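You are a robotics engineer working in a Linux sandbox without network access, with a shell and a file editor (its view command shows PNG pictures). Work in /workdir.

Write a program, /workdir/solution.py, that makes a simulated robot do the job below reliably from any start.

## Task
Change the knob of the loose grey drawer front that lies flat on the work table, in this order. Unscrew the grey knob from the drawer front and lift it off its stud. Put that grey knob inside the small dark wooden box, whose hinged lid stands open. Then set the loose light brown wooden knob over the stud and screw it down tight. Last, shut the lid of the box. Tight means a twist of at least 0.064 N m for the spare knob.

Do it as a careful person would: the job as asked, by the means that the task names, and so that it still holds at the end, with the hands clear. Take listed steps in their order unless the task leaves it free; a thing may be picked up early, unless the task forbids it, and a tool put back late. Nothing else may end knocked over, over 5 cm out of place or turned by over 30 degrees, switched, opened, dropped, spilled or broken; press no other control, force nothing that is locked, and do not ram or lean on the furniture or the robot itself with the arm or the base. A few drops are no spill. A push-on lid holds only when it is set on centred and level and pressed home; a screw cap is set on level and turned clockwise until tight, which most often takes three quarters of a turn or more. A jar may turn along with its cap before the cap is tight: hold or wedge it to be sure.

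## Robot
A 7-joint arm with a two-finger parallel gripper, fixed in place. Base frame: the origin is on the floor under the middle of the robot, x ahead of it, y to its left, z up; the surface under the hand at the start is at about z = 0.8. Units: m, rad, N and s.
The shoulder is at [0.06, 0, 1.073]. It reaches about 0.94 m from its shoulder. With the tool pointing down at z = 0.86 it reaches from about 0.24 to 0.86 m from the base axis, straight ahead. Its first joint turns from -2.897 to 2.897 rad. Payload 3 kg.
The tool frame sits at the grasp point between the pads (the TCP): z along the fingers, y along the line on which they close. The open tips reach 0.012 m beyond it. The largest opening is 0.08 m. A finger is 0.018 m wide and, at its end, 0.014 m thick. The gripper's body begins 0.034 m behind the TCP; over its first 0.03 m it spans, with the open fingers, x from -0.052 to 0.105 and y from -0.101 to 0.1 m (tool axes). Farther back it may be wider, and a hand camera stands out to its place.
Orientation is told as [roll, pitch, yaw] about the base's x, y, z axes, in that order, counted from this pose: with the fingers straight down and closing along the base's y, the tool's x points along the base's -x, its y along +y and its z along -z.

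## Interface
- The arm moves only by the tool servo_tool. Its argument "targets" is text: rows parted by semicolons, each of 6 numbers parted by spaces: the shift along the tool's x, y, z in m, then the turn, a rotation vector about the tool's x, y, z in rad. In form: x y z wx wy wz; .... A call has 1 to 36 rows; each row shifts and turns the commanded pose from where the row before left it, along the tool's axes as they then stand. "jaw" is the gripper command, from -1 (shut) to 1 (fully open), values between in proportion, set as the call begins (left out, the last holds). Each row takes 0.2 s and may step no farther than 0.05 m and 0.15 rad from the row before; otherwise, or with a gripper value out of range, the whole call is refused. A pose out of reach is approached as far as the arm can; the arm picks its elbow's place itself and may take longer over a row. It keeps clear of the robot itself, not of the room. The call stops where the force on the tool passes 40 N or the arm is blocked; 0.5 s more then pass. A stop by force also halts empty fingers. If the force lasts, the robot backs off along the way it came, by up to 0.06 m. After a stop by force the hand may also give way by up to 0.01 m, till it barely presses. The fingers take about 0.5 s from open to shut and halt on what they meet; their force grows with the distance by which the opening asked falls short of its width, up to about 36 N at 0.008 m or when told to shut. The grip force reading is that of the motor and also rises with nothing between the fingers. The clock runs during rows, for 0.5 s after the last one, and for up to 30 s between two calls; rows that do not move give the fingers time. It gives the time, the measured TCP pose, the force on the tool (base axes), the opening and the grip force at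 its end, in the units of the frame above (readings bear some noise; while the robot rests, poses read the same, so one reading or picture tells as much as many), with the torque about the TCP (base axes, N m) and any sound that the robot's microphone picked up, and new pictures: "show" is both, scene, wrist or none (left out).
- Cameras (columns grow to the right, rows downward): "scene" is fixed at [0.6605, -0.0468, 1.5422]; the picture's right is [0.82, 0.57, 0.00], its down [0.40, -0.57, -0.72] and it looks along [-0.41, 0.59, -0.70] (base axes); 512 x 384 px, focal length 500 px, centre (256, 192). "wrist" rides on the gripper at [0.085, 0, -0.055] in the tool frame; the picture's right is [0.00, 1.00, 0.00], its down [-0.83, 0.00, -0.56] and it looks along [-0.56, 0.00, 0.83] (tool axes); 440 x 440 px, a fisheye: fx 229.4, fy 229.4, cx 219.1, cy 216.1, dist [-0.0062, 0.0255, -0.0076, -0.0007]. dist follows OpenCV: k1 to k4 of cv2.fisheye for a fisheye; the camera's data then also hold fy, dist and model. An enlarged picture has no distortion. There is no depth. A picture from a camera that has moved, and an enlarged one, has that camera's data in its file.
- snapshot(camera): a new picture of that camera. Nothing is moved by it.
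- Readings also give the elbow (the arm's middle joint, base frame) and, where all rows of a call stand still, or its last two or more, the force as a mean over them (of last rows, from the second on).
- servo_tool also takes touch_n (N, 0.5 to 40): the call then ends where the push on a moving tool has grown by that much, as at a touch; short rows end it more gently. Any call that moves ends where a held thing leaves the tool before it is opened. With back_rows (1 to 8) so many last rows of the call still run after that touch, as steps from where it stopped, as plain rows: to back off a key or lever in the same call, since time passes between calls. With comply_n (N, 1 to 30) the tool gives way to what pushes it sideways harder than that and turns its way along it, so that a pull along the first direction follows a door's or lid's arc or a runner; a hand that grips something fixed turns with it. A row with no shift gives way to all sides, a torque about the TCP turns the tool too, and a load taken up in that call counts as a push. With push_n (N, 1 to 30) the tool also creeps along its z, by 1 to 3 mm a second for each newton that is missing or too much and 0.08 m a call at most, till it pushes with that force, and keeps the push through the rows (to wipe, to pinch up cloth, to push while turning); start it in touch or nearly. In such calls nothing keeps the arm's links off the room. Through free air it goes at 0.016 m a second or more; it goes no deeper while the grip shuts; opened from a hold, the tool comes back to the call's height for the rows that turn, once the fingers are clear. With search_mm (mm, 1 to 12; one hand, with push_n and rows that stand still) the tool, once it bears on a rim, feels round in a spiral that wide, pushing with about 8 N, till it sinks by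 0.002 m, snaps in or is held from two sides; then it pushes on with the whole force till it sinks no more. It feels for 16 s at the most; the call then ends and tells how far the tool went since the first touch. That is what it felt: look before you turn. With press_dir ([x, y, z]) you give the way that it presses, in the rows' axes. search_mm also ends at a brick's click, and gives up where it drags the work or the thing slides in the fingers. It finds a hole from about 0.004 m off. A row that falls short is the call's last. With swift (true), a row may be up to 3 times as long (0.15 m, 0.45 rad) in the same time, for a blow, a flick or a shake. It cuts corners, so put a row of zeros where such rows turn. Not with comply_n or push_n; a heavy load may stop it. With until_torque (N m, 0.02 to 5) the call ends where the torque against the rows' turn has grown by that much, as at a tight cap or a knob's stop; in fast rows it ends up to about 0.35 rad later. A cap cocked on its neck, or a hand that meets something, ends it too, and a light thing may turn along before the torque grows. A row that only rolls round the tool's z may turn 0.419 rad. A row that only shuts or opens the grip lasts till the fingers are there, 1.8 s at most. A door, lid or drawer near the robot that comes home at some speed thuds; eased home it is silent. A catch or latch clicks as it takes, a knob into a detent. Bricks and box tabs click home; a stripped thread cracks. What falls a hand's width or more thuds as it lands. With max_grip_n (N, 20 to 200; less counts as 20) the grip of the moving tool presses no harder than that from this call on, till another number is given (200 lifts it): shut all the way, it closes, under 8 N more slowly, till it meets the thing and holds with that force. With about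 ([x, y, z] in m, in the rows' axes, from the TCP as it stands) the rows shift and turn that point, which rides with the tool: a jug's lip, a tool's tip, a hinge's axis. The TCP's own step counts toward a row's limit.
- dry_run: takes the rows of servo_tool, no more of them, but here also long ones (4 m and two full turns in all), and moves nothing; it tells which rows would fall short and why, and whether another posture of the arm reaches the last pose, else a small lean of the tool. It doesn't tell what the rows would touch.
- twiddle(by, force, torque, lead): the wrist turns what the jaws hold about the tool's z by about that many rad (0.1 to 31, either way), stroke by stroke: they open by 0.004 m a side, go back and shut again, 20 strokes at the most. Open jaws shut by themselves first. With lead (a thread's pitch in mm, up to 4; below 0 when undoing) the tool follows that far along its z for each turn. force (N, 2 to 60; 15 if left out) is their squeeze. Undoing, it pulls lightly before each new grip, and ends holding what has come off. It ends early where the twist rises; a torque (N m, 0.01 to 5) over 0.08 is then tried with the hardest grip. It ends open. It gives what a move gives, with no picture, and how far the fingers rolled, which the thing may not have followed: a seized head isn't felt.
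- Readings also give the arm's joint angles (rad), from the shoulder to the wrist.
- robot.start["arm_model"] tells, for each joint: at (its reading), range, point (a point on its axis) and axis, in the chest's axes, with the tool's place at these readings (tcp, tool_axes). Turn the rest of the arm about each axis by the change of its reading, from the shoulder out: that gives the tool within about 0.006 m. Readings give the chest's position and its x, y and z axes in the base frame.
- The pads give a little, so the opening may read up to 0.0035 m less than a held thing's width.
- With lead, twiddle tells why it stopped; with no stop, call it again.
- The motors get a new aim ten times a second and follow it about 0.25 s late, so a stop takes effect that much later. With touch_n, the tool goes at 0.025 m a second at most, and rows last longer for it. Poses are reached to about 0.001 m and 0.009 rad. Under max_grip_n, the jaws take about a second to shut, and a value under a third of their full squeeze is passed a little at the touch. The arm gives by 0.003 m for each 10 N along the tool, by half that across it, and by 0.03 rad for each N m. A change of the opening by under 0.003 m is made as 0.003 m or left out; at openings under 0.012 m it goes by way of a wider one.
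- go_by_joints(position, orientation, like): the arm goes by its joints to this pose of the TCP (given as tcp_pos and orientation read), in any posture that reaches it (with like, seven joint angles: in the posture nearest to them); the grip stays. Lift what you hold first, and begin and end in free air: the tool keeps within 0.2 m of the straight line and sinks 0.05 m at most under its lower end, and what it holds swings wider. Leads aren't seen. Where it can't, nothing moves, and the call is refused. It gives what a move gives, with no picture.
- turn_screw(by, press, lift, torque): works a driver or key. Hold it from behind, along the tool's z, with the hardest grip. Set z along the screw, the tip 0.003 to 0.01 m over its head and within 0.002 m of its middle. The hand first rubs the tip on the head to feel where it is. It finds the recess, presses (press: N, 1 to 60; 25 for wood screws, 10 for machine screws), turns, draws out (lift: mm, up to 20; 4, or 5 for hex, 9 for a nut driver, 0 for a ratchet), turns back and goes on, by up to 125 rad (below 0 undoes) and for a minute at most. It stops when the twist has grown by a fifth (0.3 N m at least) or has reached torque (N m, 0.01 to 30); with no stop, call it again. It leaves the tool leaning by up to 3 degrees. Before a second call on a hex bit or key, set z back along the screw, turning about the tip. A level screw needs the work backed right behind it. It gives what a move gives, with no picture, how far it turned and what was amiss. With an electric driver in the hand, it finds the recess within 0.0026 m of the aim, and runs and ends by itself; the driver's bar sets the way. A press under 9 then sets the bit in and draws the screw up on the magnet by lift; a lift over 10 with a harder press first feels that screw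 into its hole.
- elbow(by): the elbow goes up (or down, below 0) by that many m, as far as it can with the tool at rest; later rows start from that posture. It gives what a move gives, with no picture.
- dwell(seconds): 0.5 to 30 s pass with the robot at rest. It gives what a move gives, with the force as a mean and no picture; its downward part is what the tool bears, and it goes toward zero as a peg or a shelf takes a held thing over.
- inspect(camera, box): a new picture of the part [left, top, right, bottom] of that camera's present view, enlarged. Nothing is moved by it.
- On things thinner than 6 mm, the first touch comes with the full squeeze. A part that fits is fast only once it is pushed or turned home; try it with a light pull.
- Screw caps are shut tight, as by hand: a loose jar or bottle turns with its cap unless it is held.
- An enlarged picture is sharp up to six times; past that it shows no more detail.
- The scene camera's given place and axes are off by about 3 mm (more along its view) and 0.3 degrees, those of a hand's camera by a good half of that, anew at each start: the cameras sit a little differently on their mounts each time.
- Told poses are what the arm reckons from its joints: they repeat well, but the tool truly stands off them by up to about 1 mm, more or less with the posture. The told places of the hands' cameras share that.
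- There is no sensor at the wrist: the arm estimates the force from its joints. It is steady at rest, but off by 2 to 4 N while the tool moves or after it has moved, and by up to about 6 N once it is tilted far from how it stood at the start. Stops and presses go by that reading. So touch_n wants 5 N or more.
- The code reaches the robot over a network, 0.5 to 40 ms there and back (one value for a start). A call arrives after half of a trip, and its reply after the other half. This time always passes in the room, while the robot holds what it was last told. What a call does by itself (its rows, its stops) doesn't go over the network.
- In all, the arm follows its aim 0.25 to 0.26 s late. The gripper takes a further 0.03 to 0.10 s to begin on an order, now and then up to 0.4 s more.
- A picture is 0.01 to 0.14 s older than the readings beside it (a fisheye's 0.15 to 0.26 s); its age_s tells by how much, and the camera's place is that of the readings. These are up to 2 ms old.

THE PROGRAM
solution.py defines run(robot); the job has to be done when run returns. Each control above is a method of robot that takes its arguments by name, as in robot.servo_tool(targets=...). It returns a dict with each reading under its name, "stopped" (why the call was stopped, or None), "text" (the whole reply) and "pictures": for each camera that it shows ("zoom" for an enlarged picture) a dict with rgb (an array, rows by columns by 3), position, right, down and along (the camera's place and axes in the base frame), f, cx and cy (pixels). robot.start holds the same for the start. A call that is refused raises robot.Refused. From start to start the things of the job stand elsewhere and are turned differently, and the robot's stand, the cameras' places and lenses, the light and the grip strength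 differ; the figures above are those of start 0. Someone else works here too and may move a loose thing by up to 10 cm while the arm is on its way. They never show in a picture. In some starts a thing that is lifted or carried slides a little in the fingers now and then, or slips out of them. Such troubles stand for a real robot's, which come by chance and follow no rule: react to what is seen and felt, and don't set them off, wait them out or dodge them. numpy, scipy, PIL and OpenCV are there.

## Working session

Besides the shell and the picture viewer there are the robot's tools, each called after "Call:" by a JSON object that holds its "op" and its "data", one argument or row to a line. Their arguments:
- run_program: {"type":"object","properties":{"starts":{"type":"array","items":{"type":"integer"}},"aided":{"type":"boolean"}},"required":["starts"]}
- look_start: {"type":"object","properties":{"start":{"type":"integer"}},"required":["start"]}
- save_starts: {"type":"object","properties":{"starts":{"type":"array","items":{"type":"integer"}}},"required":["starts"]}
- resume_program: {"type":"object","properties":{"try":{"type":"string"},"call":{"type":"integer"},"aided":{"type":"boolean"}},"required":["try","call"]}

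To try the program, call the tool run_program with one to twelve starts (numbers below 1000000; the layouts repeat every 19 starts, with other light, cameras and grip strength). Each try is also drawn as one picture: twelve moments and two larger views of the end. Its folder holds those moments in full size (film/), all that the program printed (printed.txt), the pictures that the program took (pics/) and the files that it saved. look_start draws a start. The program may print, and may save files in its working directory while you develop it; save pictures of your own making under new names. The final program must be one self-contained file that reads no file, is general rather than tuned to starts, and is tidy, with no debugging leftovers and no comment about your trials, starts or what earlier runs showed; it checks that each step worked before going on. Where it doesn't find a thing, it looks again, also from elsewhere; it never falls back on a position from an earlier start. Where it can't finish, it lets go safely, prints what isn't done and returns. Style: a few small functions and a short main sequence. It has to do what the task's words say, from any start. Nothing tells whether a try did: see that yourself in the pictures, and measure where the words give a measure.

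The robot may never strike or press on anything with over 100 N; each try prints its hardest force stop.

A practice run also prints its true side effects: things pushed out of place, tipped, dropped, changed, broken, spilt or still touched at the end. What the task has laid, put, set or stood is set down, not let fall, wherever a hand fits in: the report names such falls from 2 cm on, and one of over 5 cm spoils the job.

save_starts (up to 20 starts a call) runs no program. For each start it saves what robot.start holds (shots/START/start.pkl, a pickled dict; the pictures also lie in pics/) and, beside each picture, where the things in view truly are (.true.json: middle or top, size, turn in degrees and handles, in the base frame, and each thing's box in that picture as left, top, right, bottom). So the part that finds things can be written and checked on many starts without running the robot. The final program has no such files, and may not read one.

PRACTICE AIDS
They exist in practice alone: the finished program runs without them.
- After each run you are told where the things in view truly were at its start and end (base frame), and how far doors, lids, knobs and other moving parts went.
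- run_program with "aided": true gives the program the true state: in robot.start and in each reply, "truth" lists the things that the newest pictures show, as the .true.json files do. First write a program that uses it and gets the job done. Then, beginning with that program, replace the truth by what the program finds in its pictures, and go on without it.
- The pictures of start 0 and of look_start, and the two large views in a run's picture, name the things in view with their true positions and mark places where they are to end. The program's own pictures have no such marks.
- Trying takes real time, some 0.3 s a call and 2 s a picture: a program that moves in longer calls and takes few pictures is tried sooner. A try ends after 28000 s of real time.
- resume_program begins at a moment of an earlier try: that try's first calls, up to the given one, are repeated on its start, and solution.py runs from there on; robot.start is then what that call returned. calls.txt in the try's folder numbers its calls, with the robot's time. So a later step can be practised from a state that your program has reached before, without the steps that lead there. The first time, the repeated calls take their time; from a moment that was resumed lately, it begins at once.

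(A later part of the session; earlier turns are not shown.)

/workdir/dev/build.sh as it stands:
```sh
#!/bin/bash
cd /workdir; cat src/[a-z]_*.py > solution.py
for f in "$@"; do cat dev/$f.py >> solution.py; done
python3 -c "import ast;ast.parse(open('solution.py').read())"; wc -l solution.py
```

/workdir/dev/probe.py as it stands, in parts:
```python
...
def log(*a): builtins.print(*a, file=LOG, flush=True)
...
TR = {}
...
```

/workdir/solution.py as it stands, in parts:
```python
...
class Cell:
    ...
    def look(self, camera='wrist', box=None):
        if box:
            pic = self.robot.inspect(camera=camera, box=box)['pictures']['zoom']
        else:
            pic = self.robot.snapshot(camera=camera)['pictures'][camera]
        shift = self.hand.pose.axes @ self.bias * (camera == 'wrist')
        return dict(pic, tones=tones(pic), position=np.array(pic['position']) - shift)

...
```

Call:
{"op": "run_program", "data": {
  "starts": [300,301,302,303,304,305,306,307,308,309]
}}

```text
start 300: the program ran to its end; ended at 1012 s after 603 calls; force stops 0; side effects: none; picture: runs/035_start300/film.png
truly, at the start (base frame, m): spare drawer front middle [0.251, 0.583, 0.82], turned 135.0 degrees; wooden knob middle [0.251, 0.583, 0.845], turned 135.0 degrees; keepsake box middle [0.475, 0.475, 0.837], turned -119.0 degrees; keepsake box lid middle [0.533, 0.443, 0.925], turned to 100.0 degrees (shut 0.0, open 100.0)
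truly, at the end (base frame, m): spare drawer front middle [0.255, 0.584, 0.82], turned 132.0 degrees; wooden knob middle [0.462, 0.48, 0.825], turned -2.0 degrees; keepsake box middle [0.474, 0.473, 0.837], turned -118.0 degrees; keepsake box lid middle [0.474, 0.473, 0.882], turned to -0.0 degrees (shut 0.0, open 100.0); wood chip middle [0.611, 0.364, 0.802], turned 150.0 degrees; linen spray bottle trigger middle [0.495, 0.707, 0.98], turned to -0.0 degrees (shut 0.0, open 20.0); sanding block middle [0.693, 0.353, 0.815], turned 140.0 degrees; paint brush middle [0.661, 0.562, 0.808], turned 133.0 degrees; wood chip middle [0.518, 0.232, 0.802], turned 62.0 degrees; linen spray bottle middle [0.516, 0.728, 0.912], turned 45.0 degrees; lid middle [0.806, 0.594, 0.899], turned -45.0 degrees; rinsing jar middle [0.711, 0.689, 0.867], turned 45.0 degrees; paint jar middle [0.806, 0.594, 0.851], turned -45.0 degrees; sander switch middle [0.8, 0.237, 0.879], slid to 0.0 (shut 0.0, open 0.014); pine offcut middle [0.661, 0.166, 0.809], turned 135.0 degrees; surface cleaner bottle middle [0.615, 0.799, 0.935], turned 45.0 degrees
truly, parts that move: keepsake box lid turns from 0 (shut) to 100 (open) degrees: 100 at the start, -0 to 100 on the way, -0 at the end; desk fan vanes turns from 0 (shut) to 180 (open) degrees: 0 at the start, 0 to 0 on the way, 0 at the end; linen spray bottle trigger turns from 0 (shut) to 20 (open) degrees: -0 at the start, -0 to -0 on the way, -0 at the end; surface cleaner bottle trigger turns from 0 (shut) to 20 (open) degrees: -0 at the start, -0 to -0 on the way, -0 at the end; desk fan speed dial turns from 0 (shut) to 120 (open) degrees: 0 at the start, 0 to 0 on the way, 0 at the end; sander switch slides from 0 (shut) to 14 (open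) mm: 0 at the start, 0 to 0 on the way, 0 at the end
screw_on: the wooden knob has to be stood up first

start 301: the program ran to its end; ended at 929 s after 549 calls; force stops 0; side effects: none; picture: runs/035_start301/film.png
truly, at the start (base frame, m): spare drawer front middle [0.287, 0.619, 0.82], turned 135.0 degrees; wooden knob middle [0.287, 0.619, 0.845], turned 135.0 degrees; keepsake box middle [0.503, 0.363, 0.837], turned -120.0 degrees; keepsake box lid middle [0.56, 0.329, 0.925], turned to 100.0 degrees (shut 0.0, open 100.0); pine offcut middle [0.697, 0.201, 0.809], turned 135.0 degrees
truly, at the end (base frame, m): spare drawer front middle [0.288, 0.623, 0.82], turned 130.0 degrees; wooden knob middle [0.489, 0.369, 0.825], turned 8.0 degrees; keepsake box middle [0.501, 0.362, 0.837], turned -119.0 degrees; keepsake box lid middle [0.501, 0.363, 0.882], turned to -0.0 degrees (shut 0.0, open 100.0); wood chip middle [0.553, 0.268, 0.802], turned 62.0 degrees; wood chip middle [0.647, 0.4, 0.802], turned 150.0 degrees; sanding block middle [0.728, 0.389, 0.815], turned 140.0 degrees; pine offcut middle [0.697, 0.201, 0.809], turned 135.0 degrees; sander switch middle [0.836, 0.272, 0.879], slid to 0.0 (shut 0.0, open 0.014); palm sander middle [0.882, 0.309, 0.865], turned -45.0 degrees; paint brush middle [0.697, 0.597, 0.808], turned 133.0 degrees; linen spray bottle trigger middle [0.53, 0.742, 0.98], turned to -0.0 degrees (shut 0.0, open 20.0); lid middle [0.842, 0.629, 0.899], turned -45.0 degrees; stirring stick middle [0.909, 0.47, 0.802], turned 138.0 degrees
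truly, parts that move: keepsake box lid turns from 0 (shut) to 100 (open) degrees: 100 at the start, 0 to 100 on the way, -0 at the end; linen spray bottle trigger turns from 0 (shut) to 20 (open) degrees: -0 at the start, -0 to -0 on the way, -0 at the end; desk fan vanes turns from 0 (shut) to 180 (open) degrees: 0 at the start, 0 to 0 on the way, 0 at the end; surface cleaner bottle trigger turns from 0 (shut) to 20 (open) degrees: -0 at the start, -0 to -0 on the way, -0 at the end; sander switch slides from 0 (shut) to 14 (open) mm: 0 at the start, 0 to 0 on the way, 0 at the end; desk fan speed dial turns from 0 (shut) to 120 (open) degrees: 0 at the start, 0 to 0 on the way, 0 at the end

start 302: the program ran to its end; ended at 856 s after 496 calls; force stops 0; side effects: none; picture: runs/035_start302/film.png
truly, at the start (base frame, m): spare drawer front middle [0.286, 0.619, 0.82], turned 135.0 degrees; wooden knob middle [0.286, 0.619, 0.845], turned 135.0 degrees; keepsake box middle [0.498, 0.368, 0.837], turned 127.0 degrees; keepsake box lid middle [0.445, 0.328, 0.925], turned to 100.0 degrees (shut 0.0, open 100.0)
truly, at the end (base frame, m): spare drawer front middle [0.291, 0.619, 0.82], turned 136.0 degrees; wooden knob middle [0.512, 0.378, 0.825], turned -108.0 degrees; keepsake box middle [0.499, 0.368, 0.837], turned 127.0 degrees; keepsake box lid middle [0.5, 0.368, 0.882], turned to -0.0 degrees (shut 0.0, open 100.0); wood chip middle [0.553, 0.268, 0.802], turned 62.0 degrees; wood chip middle [0.647, 0.4, 0.802], turned 150.0 degrees; pine offcut middle [0.697, 0.202, 0.809], turned 135.0 degrees; sanding block middle [0.728, 0.389, 0.815], turned 140.0 degrees; spare knob middle [0.291, 0.619, 0.845], turned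 91.0 degrees; linen spray bottle trigger middle [0.53, 0.742, 0.98], turned to -0.0 degrees (shut 0.0, open 20.0); paint brush middle [0.697, 0.598, 0.808], turned 133.0 degrees
truly, parts that move: keepsake box lid turns from 0 (shut) to 100 (open) degrees: 100 at the start, -0 to 100 on the way, -0 at the end; linen spray bottle trigger turns from 0 (shut) to 20 (open) degrees: -0 at the start, -0 to -0 on the way, -0 at the end; sander switch slides from 0 (shut) to 14 (open) mm: 0 at the start, 0 to 0 on the way, 0 at the end; surface cleaner bottle trigger turns from 0 (shut) to 20 (open) degrees: -0 at the start, -0 to -0 on the way, -0 at the end; desk fan vanes turns from 0 (shut) to 180 (open) degrees: 0 at the start, 0 to 0 on the way, 0 at the end; desk fan speed dial turns from 0 (shut) to 120 (open) degrees: 0 at the start, 0 to 0 on the way, 0 at the end

start 303: the program ran to its end; ended at 1108 s after 678 calls; force stops 0; side effects: none; picture: runs/035_start303/film.png
truly, at the start (base frame, m): spare drawer front middle [0.287, 0.689, 0.82], turned 135.0 degrees; wooden knob middle [0.287, 0.689, 0.845], turned 135.0 degrees; keepsake box middle [0.539, 0.502, 0.837], turned 117.0 degrees; keepsake box lid middle [0.48, 0.472, 0.925], turned to 100.0 degrees (shut 0.0, open 100.0)
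truly, at the end (base frame, m): spare drawer front middle [0.292, 0.692, 0.82], turned 134.0 degrees; wooden knob middle [0.549, 0.512, 0.825], turned -126.0 degrees; keepsake box middle [0.54, 0.505, 0.837], turned 117.0 degrees; keepsake box lid middle [0.54, 0.505, 0.882], turned to -0.0 degrees (shut 0.0, open 100.0); wood chip middle [0.553, 0.338, 0.802], turned 62.0 degrees; wood chip middle [0.647, 0.47, 0.802], turned 150.0 degrees; sanding block middle [0.728, 0.459, 0.815], turned 140.0 degrees; spare knob middle [0.292, 0.692, 0.845], turned -12.0 degrees; paint brush middle [0.697, 0.668, 0.808], turned 133.0 degrees; pine offcut middle [0.697, 0.272, 0.809], turned 135.0 degrees; linen spray bottle middle [0.552, 0.834, 0.912], turned 45.0 degrees
truly, parts that move: keepsake box lid turns from 0 (shut) to 100 (open) degrees: 100 at the start, -0 to 100 on the way, -0 at the end; linen spray bottle trigger turns from 0 (shut) to 20 (open) degrees: -0 at the start, -0 to -0 on the way, -0 at the end; sander switch slides from 0 (shut) to 14 (open) mm: 0 at the start, 0 to 0 on the way, 0 at the end; surface cleaner bottle trigger turns from 0 (shut) to 20 (open) degrees: -0 at the start, -0 to -0 on the way, -0 at the end; desk fan vanes turns from 0 (shut) to 180 (open) degrees: 0 at the start, 0 to 0 on the way, 0 at the end; desk fan speed dial turns from 0 (shut) to 120 (open) degrees: 0 at the start, 0 to 0 on the way, 0 at the end
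unscrew: the knob has slid in the fingers
screw_on: the wooden knob has to be stood up first

start 304: the program ran to its end; ended at 1008 s after 606 calls; force stops 0; side effects: none; picture: runs/035_start304/film.png
truly, at the start (base frame, m): spare drawer front middle [0.251, 0.583, 0.82], turned 135.0 degrees; wooden knob middle [0.251, 0.583, 0.845], turned 135.0 degrees; keepsake box middle [0.518, 0.392, 0.837], turned 55.0 degrees; keepsake box lid middle [0.464, 0.43, 0.925], turned to 100.0 degrees (shut 0.0, open 100.0)
truly, at the end (base frame, m): spare drawer front middle [0.252, 0.586, 0.82], turned 120.0 degrees; wooden knob middle [0.527, 0.38, 0.825], turned 177.0 degrees; keepsake box middle [0.518, 0.39, 0.837], turned 54.0 degrees; keepsake box lid middle [0.518, 0.389, 0.882], turned to -0.0 degrees (shut 0.0, open 100.0); linen spray bottle trigger middle [0.495, 0.707, 0.98], turned to -0.0 degrees (shut 0.0, open 20.0); wood chip middle [0.611, 0.364, 0.802], turned 150.0 degrees; wood chip middle [0.518, 0.232, 0.802], turned 62.0 degrees; spare knob middle [0.252, 0.586, 0.845], turned 79.0 degrees; sanding block middle [0.693, 0.354, 0.815], turned 140.0 degrees; paint brush middle [0.661, 0.562, 0.808], turned 133.0 degrees; linen spray bottle middle [0.516, 0.728, 0.912], turned 45.0 degrees; surface cleaner bottle trigger middle [0.589, 0.773, 1.025], turned to -0.0 degrees (shut 0.0, open 20.0); pine offcut middle [0.661, 0.166, 0.809], turned 135.0 degrees; rinsing jar middle [0.711, 0.689, 0.867], turned 45.0 degrees; surface cleaner bottle middle [0.615, 0.799, 0.935], turned 45.0 degrees; paint jar middle [0.806, 0.594, 0.851], turned -45.0 degrees
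truly, parts that move: keepsake box lid turns from 0 (shut) to 100 (open) degrees: 100 at the start, -0 to 100 on the way, -0 at the end; desk fan vanes turns from 0 (shut) to 180 (open) degrees: 0 at the start, 0 to 0 on the way, 0 at the end; linen spray bottle trigger turns from 0 (shut) to 20 (open) degrees: -0 at the start, -0 to -0 on the way, -0 at the end; sander switch slides from 0 (shut) to 14 (open) mm: 0 at the start, 0 to 0 on the way, 0 at the end; surface cleaner bottle trigger turns from 0 (shut) to 20 (open) degrees: -0 at the start, -0 to -0 on the way, -0 at the end; desk fan speed dial turns from 0 (shut) to 120 (open) degrees: 0 at the start, 0 to 0 on the way, 0 at the end

start 305: the program ran to its end; ended at 1122 s after 726 calls; force stops 0; side effects: none; picture: runs/035_start305/film.png
truly, at the start (base frame, m): spare drawer front middle [0.251, 0.654, 0.82], turned 135.0 degrees; wooden knob middle [0.251, 0.654, 0.845], turned 135.0 degrees; keepsake box middle [0.539, 0.495, 0.837], turned 125.0 degrees; keepsake box lid middle [0.485, 0.457, 0.925], turned to 100.0 degrees (shut 0.0, open 100.0)
truly, at the end (base frame, m): spare drawer front middle [0.245, 0.652, 0.82], turned 125.0 degrees; wooden knob middle [0.549, 0.5, 0.825], turned -120.0 degrees; keepsake box middle [0.539, 0.494, 0.837], turned 124.0 degrees; keepsake box lid middle [0.54, 0.495, 0.882], turned to -0.0 degrees (shut 0.0, open 100.0); wood chip middle [0.611, 0.435, 0.802], turned 150.0 degrees; wood chip middle [0.518, 0.303, 0.802], turned 62.0 degrees; sanding block middle [0.693, 0.424, 0.815], turned 140.0 degrees; linen spray bottle trigger middle [0.495, 0.777, 0.98], turned to -0.0 degrees (shut 0.0, open 20.0); paint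 brush middle [0.661, 0.633, 0.808], turned 133.0 degrees; spare knob middle [0.245, 0.652, 0.845], turned 83.0 degrees; pine offcut middle [0.661, 0.237, 0.809], turned 135.0 degrees; linen spray bottle middle [0.516, 0.799, 0.912], turned 45.0 degrees; sander switch middle [0.8, 0.308, 0.879], slid to 0.0 (shut 0.0, open 0.014); surface cleaner bottle trigger middle [0.589, 0.844, 1.025], turned to -0.0 degrees (shut 0.0, open 20.0); palm sander middle [0.847, 0.345, 0.865], turned -45.0 degrees; wood chip middle [0.785, 0.241, 0.802], turned 88.0 degrees
truly, parts that move: keepsake box lid turns from 0 (shut) to 100 (open) degrees: 100 at the start, -0 to 100 on the way, -0 at the end; linen spray bottle trigger turns from 0 (shut) to 20 (open) degrees: -0 at the start, -0 to -0 on the way, -0 at the end; desk fan vanes turns from 0 (shut) to 180 (open) degrees: 0 at the start, 0 to 0 on the way, 0 at the end; surface cleaner bottle trigger turns from 0 (shut) to 20 (open) degrees: -0 at the start, -0 to -0 on the way, -0 at the end; sander switch slides from 0 (shut) to 14 (open) mm: 0 at the start, 0 to 0 on the way, 0 at the end; desk fan speed dial turns from 0 (shut) to 120 (open) degrees: 0 at the start, 0 to 0 on the way, 0 at the end

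start 306: the program ran to its end; ended at 939 s after 455 calls; force stops 0; side effects: none; picture: runs/035_start306/film.png
truly, at the start (base frame, m): spare drawer front middle [0.216, 0.619, 0.82], turned 135.0 degrees; wooden knob middle [0.216, 0.619, 0.845], turned 135.0 degrees; keepsake box middle [0.444, 0.496, 0.837], turned 172.0 degrees; keepsake box lid middle [0.435, 0.431, 0.925], turned to 100.0 degrees (shut 0.0, open 100.0)
truly, at the end (base frame, m): spare drawer front middle [0.222, 0.618, 0.82], turned 133.0 degrees; wooden knob middle [0.448, 0.508, 0.825], turned -72.0 degrees; keepsake box middle [0.445, 0.497, 0.837], turned 172.0 degrees; keepsake box lid middle [0.445, 0.498, 0.882], turned to -0.0 degrees (shut 0.0, open 100.0); wood chip middle [0.576, 0.4, 0.802], turned 150.0 degrees; linen spray bottle trigger middle [0.459, 0.742, 0.98], turned to -0.0 degrees (shut 0.0, open 20.0); sanding block middle [0.658, 0.389, 0.815], turned 140.0 degrees; spare knob middle [0.222, 0.618, 0.845], turned 139.0 degrees; paint brush middle [0.626, 0.597, 0.808], turned 133.0 degrees; pine offcut middle [0.626, 0.201, 0.809], turned 135.0 degrees; linen spray bottle middle [0.481, 0.764, 0.912], turned 45.0 degrees; surface cleaner bottle trigger middle [0.554, 0.808, 1.025], turned to -0.0 degrees (shut 0.0, open 20.0); sander switch middle [0.765, 0.272, 0.879], slid to 0.0 (shut 0.0, open 0.014); lid middle [0.771, 0.629, 0.899], turned -45.0 degrees; rinsing jar middle [0.675, 0.725, 0.867], turned 45.0 degrees; palm sander middle [0.811, 0.309, 0.865], turned -45.0 degrees
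truly, parts that move: keepsake box lid turns from 0 (shut) to 100 (open) degrees: 100 at the start, -0 to 100 on the way, -0 at the end; desk fan vanes turns from 0 (shut) to 180 (open) degrees: 0 at the start, 0 to 0 on the way, 0 at the end; linen spray bottle trigger turns from 0 (shut) to 20 (open) degrees: -0 at the start, -0 to -0 on the way, -0 at the end; surface cleaner bottle trigger turns from 0 (shut) to 20 (open) degrees: -0 at the start, -0 to -0 on the way, -0 at the end; desk fan speed dial turns from 0 (shut) to 120 (open) degrees: 0 at the start, 0 to 0 on the way, 0 at the end; sander switch slides from 0 (shut) to 14 (open) mm: 0 at the start, 0 to 0 on the way, 0 at the end

start 307: the program ran to its end; ended at 868 s after 494 calls; force stops 0; side effects: none; picture: runs/035_start307/film.png
truly, at the start (base frame, m): spare drawer front middle [0.251, 0.654, 0.82], turned 135.0 degrees; wooden knob middle [0.251, 0.654, 0.845], turned 135.0 degrees; keepsake box middle [0.437, 0.417, 0.837], turned -41.0 degrees; keepsake box lid middle [0.48, 0.467, 0.925], turned to 100.0 degrees (shut 0.0, open 100.0); wood chip middle [0.518, 0.303, 0.802], turned 62.0 degrees
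truly, at the end (base frame, m): spare drawer front middle [0.246, 0.656, 0.82], turned 130.0 degrees; wooden knob middle [0.426, 0.409, 0.825], turned 77.0 degrees; keepsake box middle [0.434, 0.418, 0.837], turned -41.0 degrees; keepsake box lid middle [0.434, 0.417, 0.882], turned to -0.0 degrees (shut 0.0, open 100.0); wood chip middle [0.611, 0.435, 0.802], turned 150.0 degrees; wood chip middle [0.518, 0.303, 0.802], turned 62.0 degrees; linen spray bottle trigger middle [0.495, 0.777, 0.98], turned to -0.0 degrees (shut 0.0, open 20.0); sanding block middle [0.693, 0.424, 0.815], turned 140.0 degrees; paint brush middle [0.661, 0.633, 0.808], turned 133.0 degrees; spare knob middle [0.246, 0.656, 0.845], turned 88.0 degrees; linen spray bottle middle [0.516, 0.799, 0.912], turned 45.0 degrees; pine offcut middle [0.661, 0.237, 0.809], turned 135.0 degrees; sander switch middle [0.8, 0.308, 0.879], slid to 0.0 (shut 0.0, open 0.014); lid middle [0.806, 0.665, 0.899], turned -45.0 degrees; rinsing jar middle [0.711, 0.76, 0.867], turned 45.0 degrees; palm sander middle [0.847, 0.345, 0.865], turned -45.0 degrees
truly, parts that move: keepsake box lid turns from 0 (shut) to 100 (open) degrees: 100 at the start, 0 to 100 on the way, -0 at the end; linen spray bottle trigger turns from 0 (shut) to 20 (open) degrees: -0 at the start, -0 to -0 on the way, -0 at the end; sander switch slides from 0 (shut) to 14 (open) mm: 0 at the start, 0 to 0 on the way, 0 at the end; surface cleaner bottle trigger turns from 0 (shut) to 20 (open) degrees: -0 at the start, -0 to -0 on the way, -0 at the end; desk fan vanes turns from 0 (shut) to 180 (open) degrees: 0 at the start, 0 to 0 on the way, 0 at the end; desk fan speed dial turns from 0 (shut) to 120 (open) degrees: 0 at the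 start, 0 to 0 on the way, 0 at the end

start 308: the program ran to its end; ended at 915 s after 527 calls; force stops 0; side effects: none; picture: runs/035_start308/film.png
truly, at the start (base frame, m): spare drawer front middle [0.322, 0.654, 0.82], turned 135.0 degrees; wooden knob middle [0.322, 0.654, 0.845], turned 135.0 degrees; keepsake box middle [0.443, 0.409, 0.837], turned -110.0 degrees; keepsake box lid middle [0.505, 0.386, 0.925], turned to 100.0 degrees (shut 0.0, open 100.0)
truly, at the end (base frame, m): spare drawer front middle [0.318, 0.652, 0.82], turned 136.0 degrees; wooden knob middle [0.429, 0.411, 0.825], turned 3.0 degrees; keepsake box middle [0.442, 0.408, 0.837], turned -110.0 degrees; keepsake box lid middle [0.441, 0.408, 0.882], turned to -0.0 degrees (shut 0.0, open 100.0); wood chip middle [0.589, 0.303, 0.802], turned 62.0 degrees; sanding block middle [0.764, 0.424, 0.815], turned 140.0 degrees; pine offcut middle [0.732, 0.237, 0.809], turned 135.0 degrees; spare knob middle [0.318, 0.652, 0.845], turned 100.0 degrees; linen spray bottle trigger middle [0.565, 0.777, 0.98], turned to -0.0 degrees (shut 0.0, open 20.0); sander switch middle [0.871, 0.308, 0.879], slid to 0.0 (shut 0.0, open 0.014); paint brush middle [0.732, 0.633, 0.808], turned 133.0 degrees
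truly, parts that move: keepsake box lid turns from 0 (shut) to 100 (open) degrees: 100 at the start, -0 to 100 on the way, -0 at the end; linen spray bottle trigger turns from 0 (shut) to 20 (open) degrees: -0 at the start, -0 to -0 on the way, -0 at the end; surface cleaner bottle trigger turns from 0 (shut) to 20 (open) degrees: -0 at the start, -0 to -0 on the way, -0 at the end; desk fan vanes turns from 0 (shut) to 180 (open) degrees: 0 at the start, 0 to 0 on the way, 0 at the end; desk fan speed dial turns from 0 (shut) to 120 (open) degrees: 0 at the start, 0 to 0 on the way, 0 at the end; sander switch slides from 0 (shut) to 14 (open) mm: 0 at the start, 0 to 0 on the way, 0 at the end

start 309: the program ran to its end; ended at 1094 s after 575 calls; force stops 0; side effects: none; picture: runs/035_start309/film.png
truly, at the start (base frame, m): spare drawer front middle [0.251, 0.654, 0.82], turned 135.0 degrees; wooden knob middle [0.251, 0.654, 0.845], turned 135.0 degrees; keepsake box middle [0.505, 0.494, 0.837], turned 173.0 degrees; keepsake box lid middle [0.497, 0.428, 0.925], turned to 100.0 degrees (shut 0.0, open 100.0)
truly, at the end (base frame, m): spare drawer front middle [0.246, 0.654, 0.82], turned 131.0 degrees; wooden knob middle [0.497, 0.491, 0.823], turned -44.0 degrees; keepsake box middle [0.503, 0.495, 0.837], turned 173.0 degrees; keepsake box lid middle [0.503, 0.496, 0.882], turned to -0.0 degrees (shut 0.0, open 100.0); wood chip middle [0.611, 0.435, 0.802], turned 150.0 degrees; sanding block middle [0.693, 0.424, 0.815], turned 140.0 degrees; pine offcut middle [0.661, 0.237, 0.809], turned 135.0 degrees; linen spray bottle trigger middle [0.495, 0.777, 0.98], turned to -0.0 degrees (shut 0.0, open 20.0);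 paint brush middle [0.661, 0.633, 0.808], turned 133.0 degrees; sander switch middle [0.8, 0.308, 0.879], slid to 0.0 (shut 0.0, open 0.014); spare knob middle [0.246, 0.654, 0.845], turned 87.0 degrees; palm sander middle [0.847, 0.345, 0.865], turned -45.0 degrees; linen spray bottle middle [0.516, 0.799, 0.912], turned 45.0 degrees; lid middle [0.806, 0.665, 0.899], turned -45.0 degrees; wood chip middle [0.785, 0.241, 0.802], turned 88.0 degrees; surface cleaner bottle trigger middle [0.589, 0.844, 1.025], turned to -0.0 degrees (shut 0.0, open 20.0)
truly, parts that move: keepsake box lid turns from 0 (shut) to 100 (open) degrees: 100 at the start, -0 to 100 on the way, -0 at the end; linen spray bottle trigger turns from 0 (shut) to 20 (open) degrees: -0 at the start, -0 to -0 on the way, -0 at the end; desk fan vanes turns from 0 (shut) to 180 (open) degrees: 0 at the start, 0 to 0 on the way, 0 at the end; surface cleaner bottle trigger turns from 0 (shut) to 20 (open) degrees: -0 at the start, -0 to -0 on the way, -0 at the end; sander switch slides from 0 (shut) to 14 (open) mm: 0 at the start, 0 to 0 on the way, 0 at the end; desk fan speed dial turns from 0 (shut) to 120 (open) degrees: 0 at the start, 0 to 0 on the way, 0 at the end
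```

View /workdir/runs/035_start300/film.png

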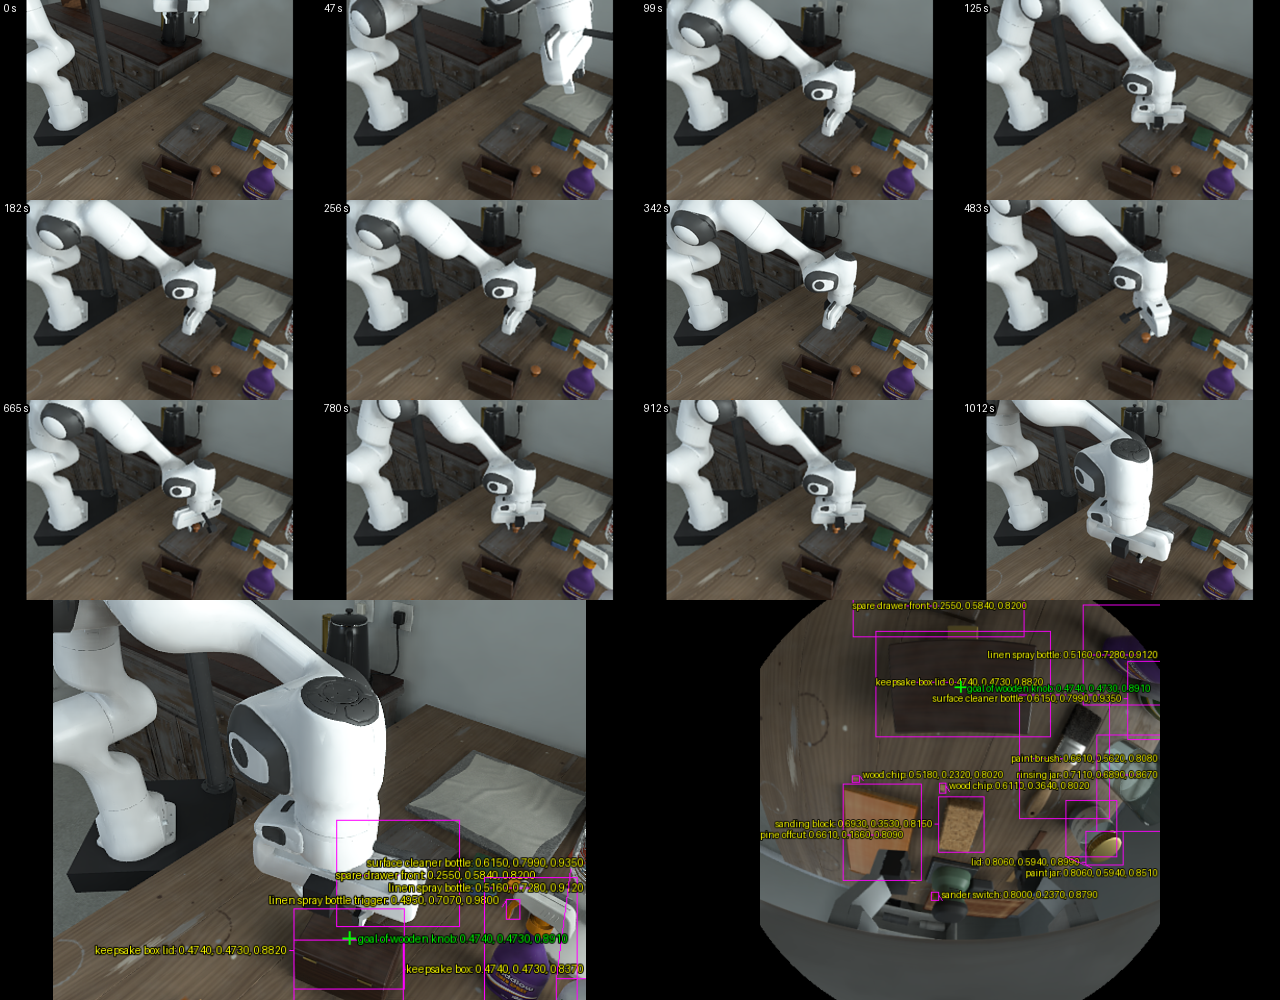

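```bash
cd /workdir; for s in 300 301 309; do ls runs/035_start$s/pics/*.png | tail -8 | xargs -n1 basename | tr '\n' ' '; echo; done; python3 - <<'E'
import glob,cv2,numpy as np
ims=[]
for s in range(300,310):
    z=sorted(glob.glob(f'/workdir/runs/035_start{s}/pics/*zoom*.png'))
    a,b=[cv2.resize(cv2.imread(f),(260,260)) for f in z[-2:]]
    cv2.putText(a,str(s),(5,20),0,.7,(0,255,255),2); ims.append(np.vstack([a,b]))
cv2.imwrite('/tmp/a.png',np.vstack([np.hstack(ims[:5]),np.hstack(ims[5:])]))
E
```

```text
317_wrist.png 319_wrist.png 325_zoom.png 636_zoom.png 639_wrist.png 642_wrist.png 643_zoom.png 655_wrist.png 
286_wrist.png 288_wrist.png 295_zoom.png 577_zoom.png 581_wrist.png 584_wrist.png 585_zoom.png 596_wrist.png 
287_wrist.png 289_wrist.png 296_zoom.png 606_zoom.png 611_wrist.png 614_wrist.png 615_zoom.png 627_wrist.png 
```

View /tmp/a.png

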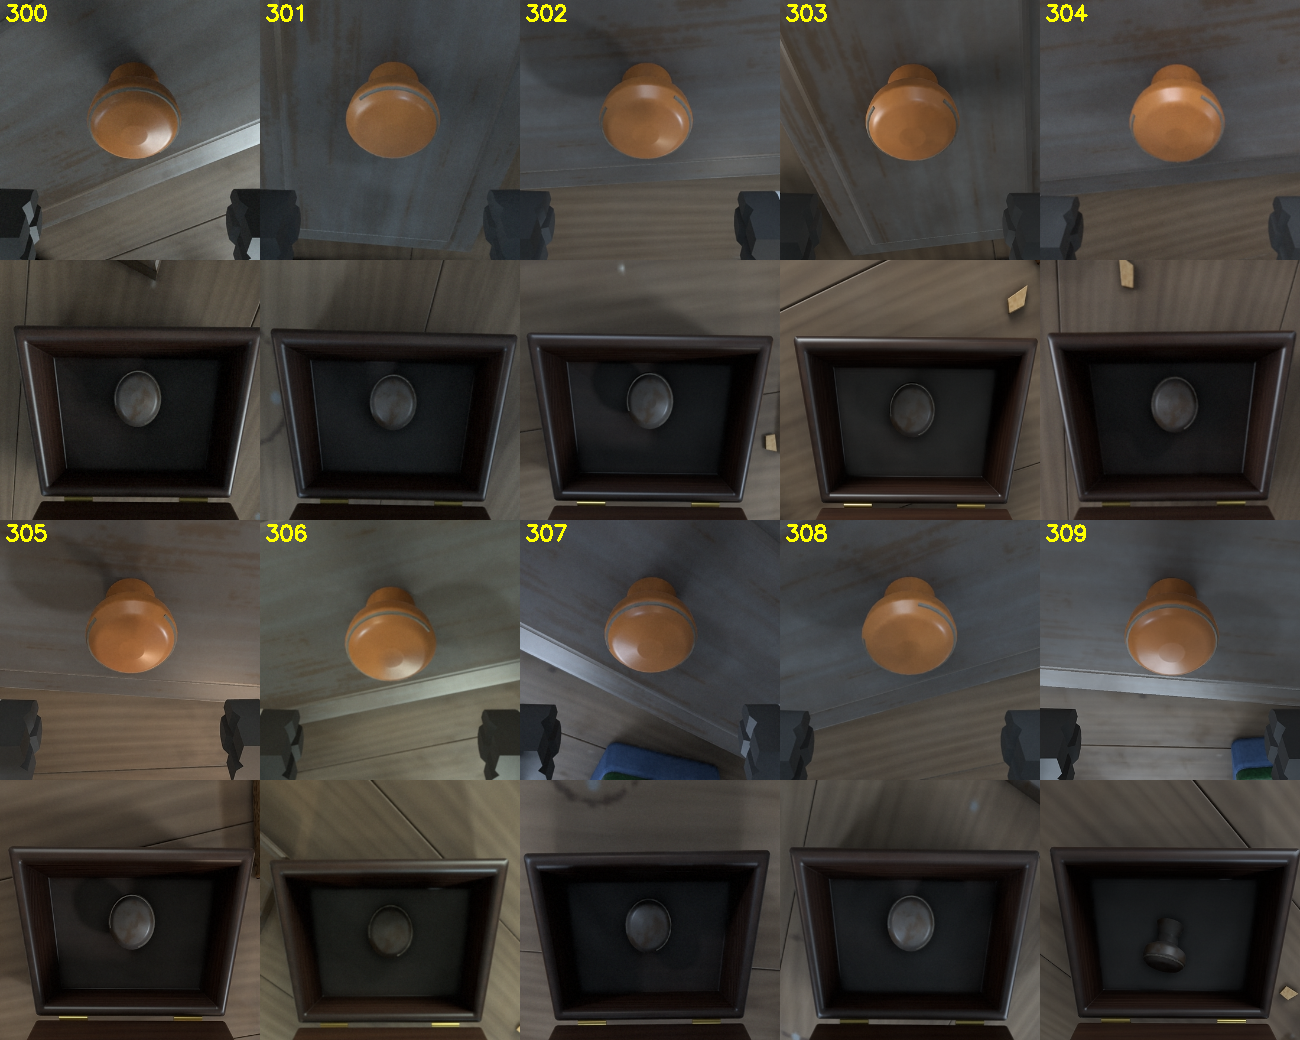

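```bash
cd /workdir; cp solution.py /workdir/old/solution_035.py; cat >> dev/probe.py <<'E'
def is_tight(cell, _f=is_tight):
    v = _f(cell)
    if v or cell.gap < .003:
        cell.look(); f, k = TR['spare drawer front'], TR['spare knob']; log('   yaws', f['yaw'], k['yaw'], k['centre'][2], round(cell.gap, 4))
    return v
E
dev/build.sh probe
```

```text
1206 solution.py
```

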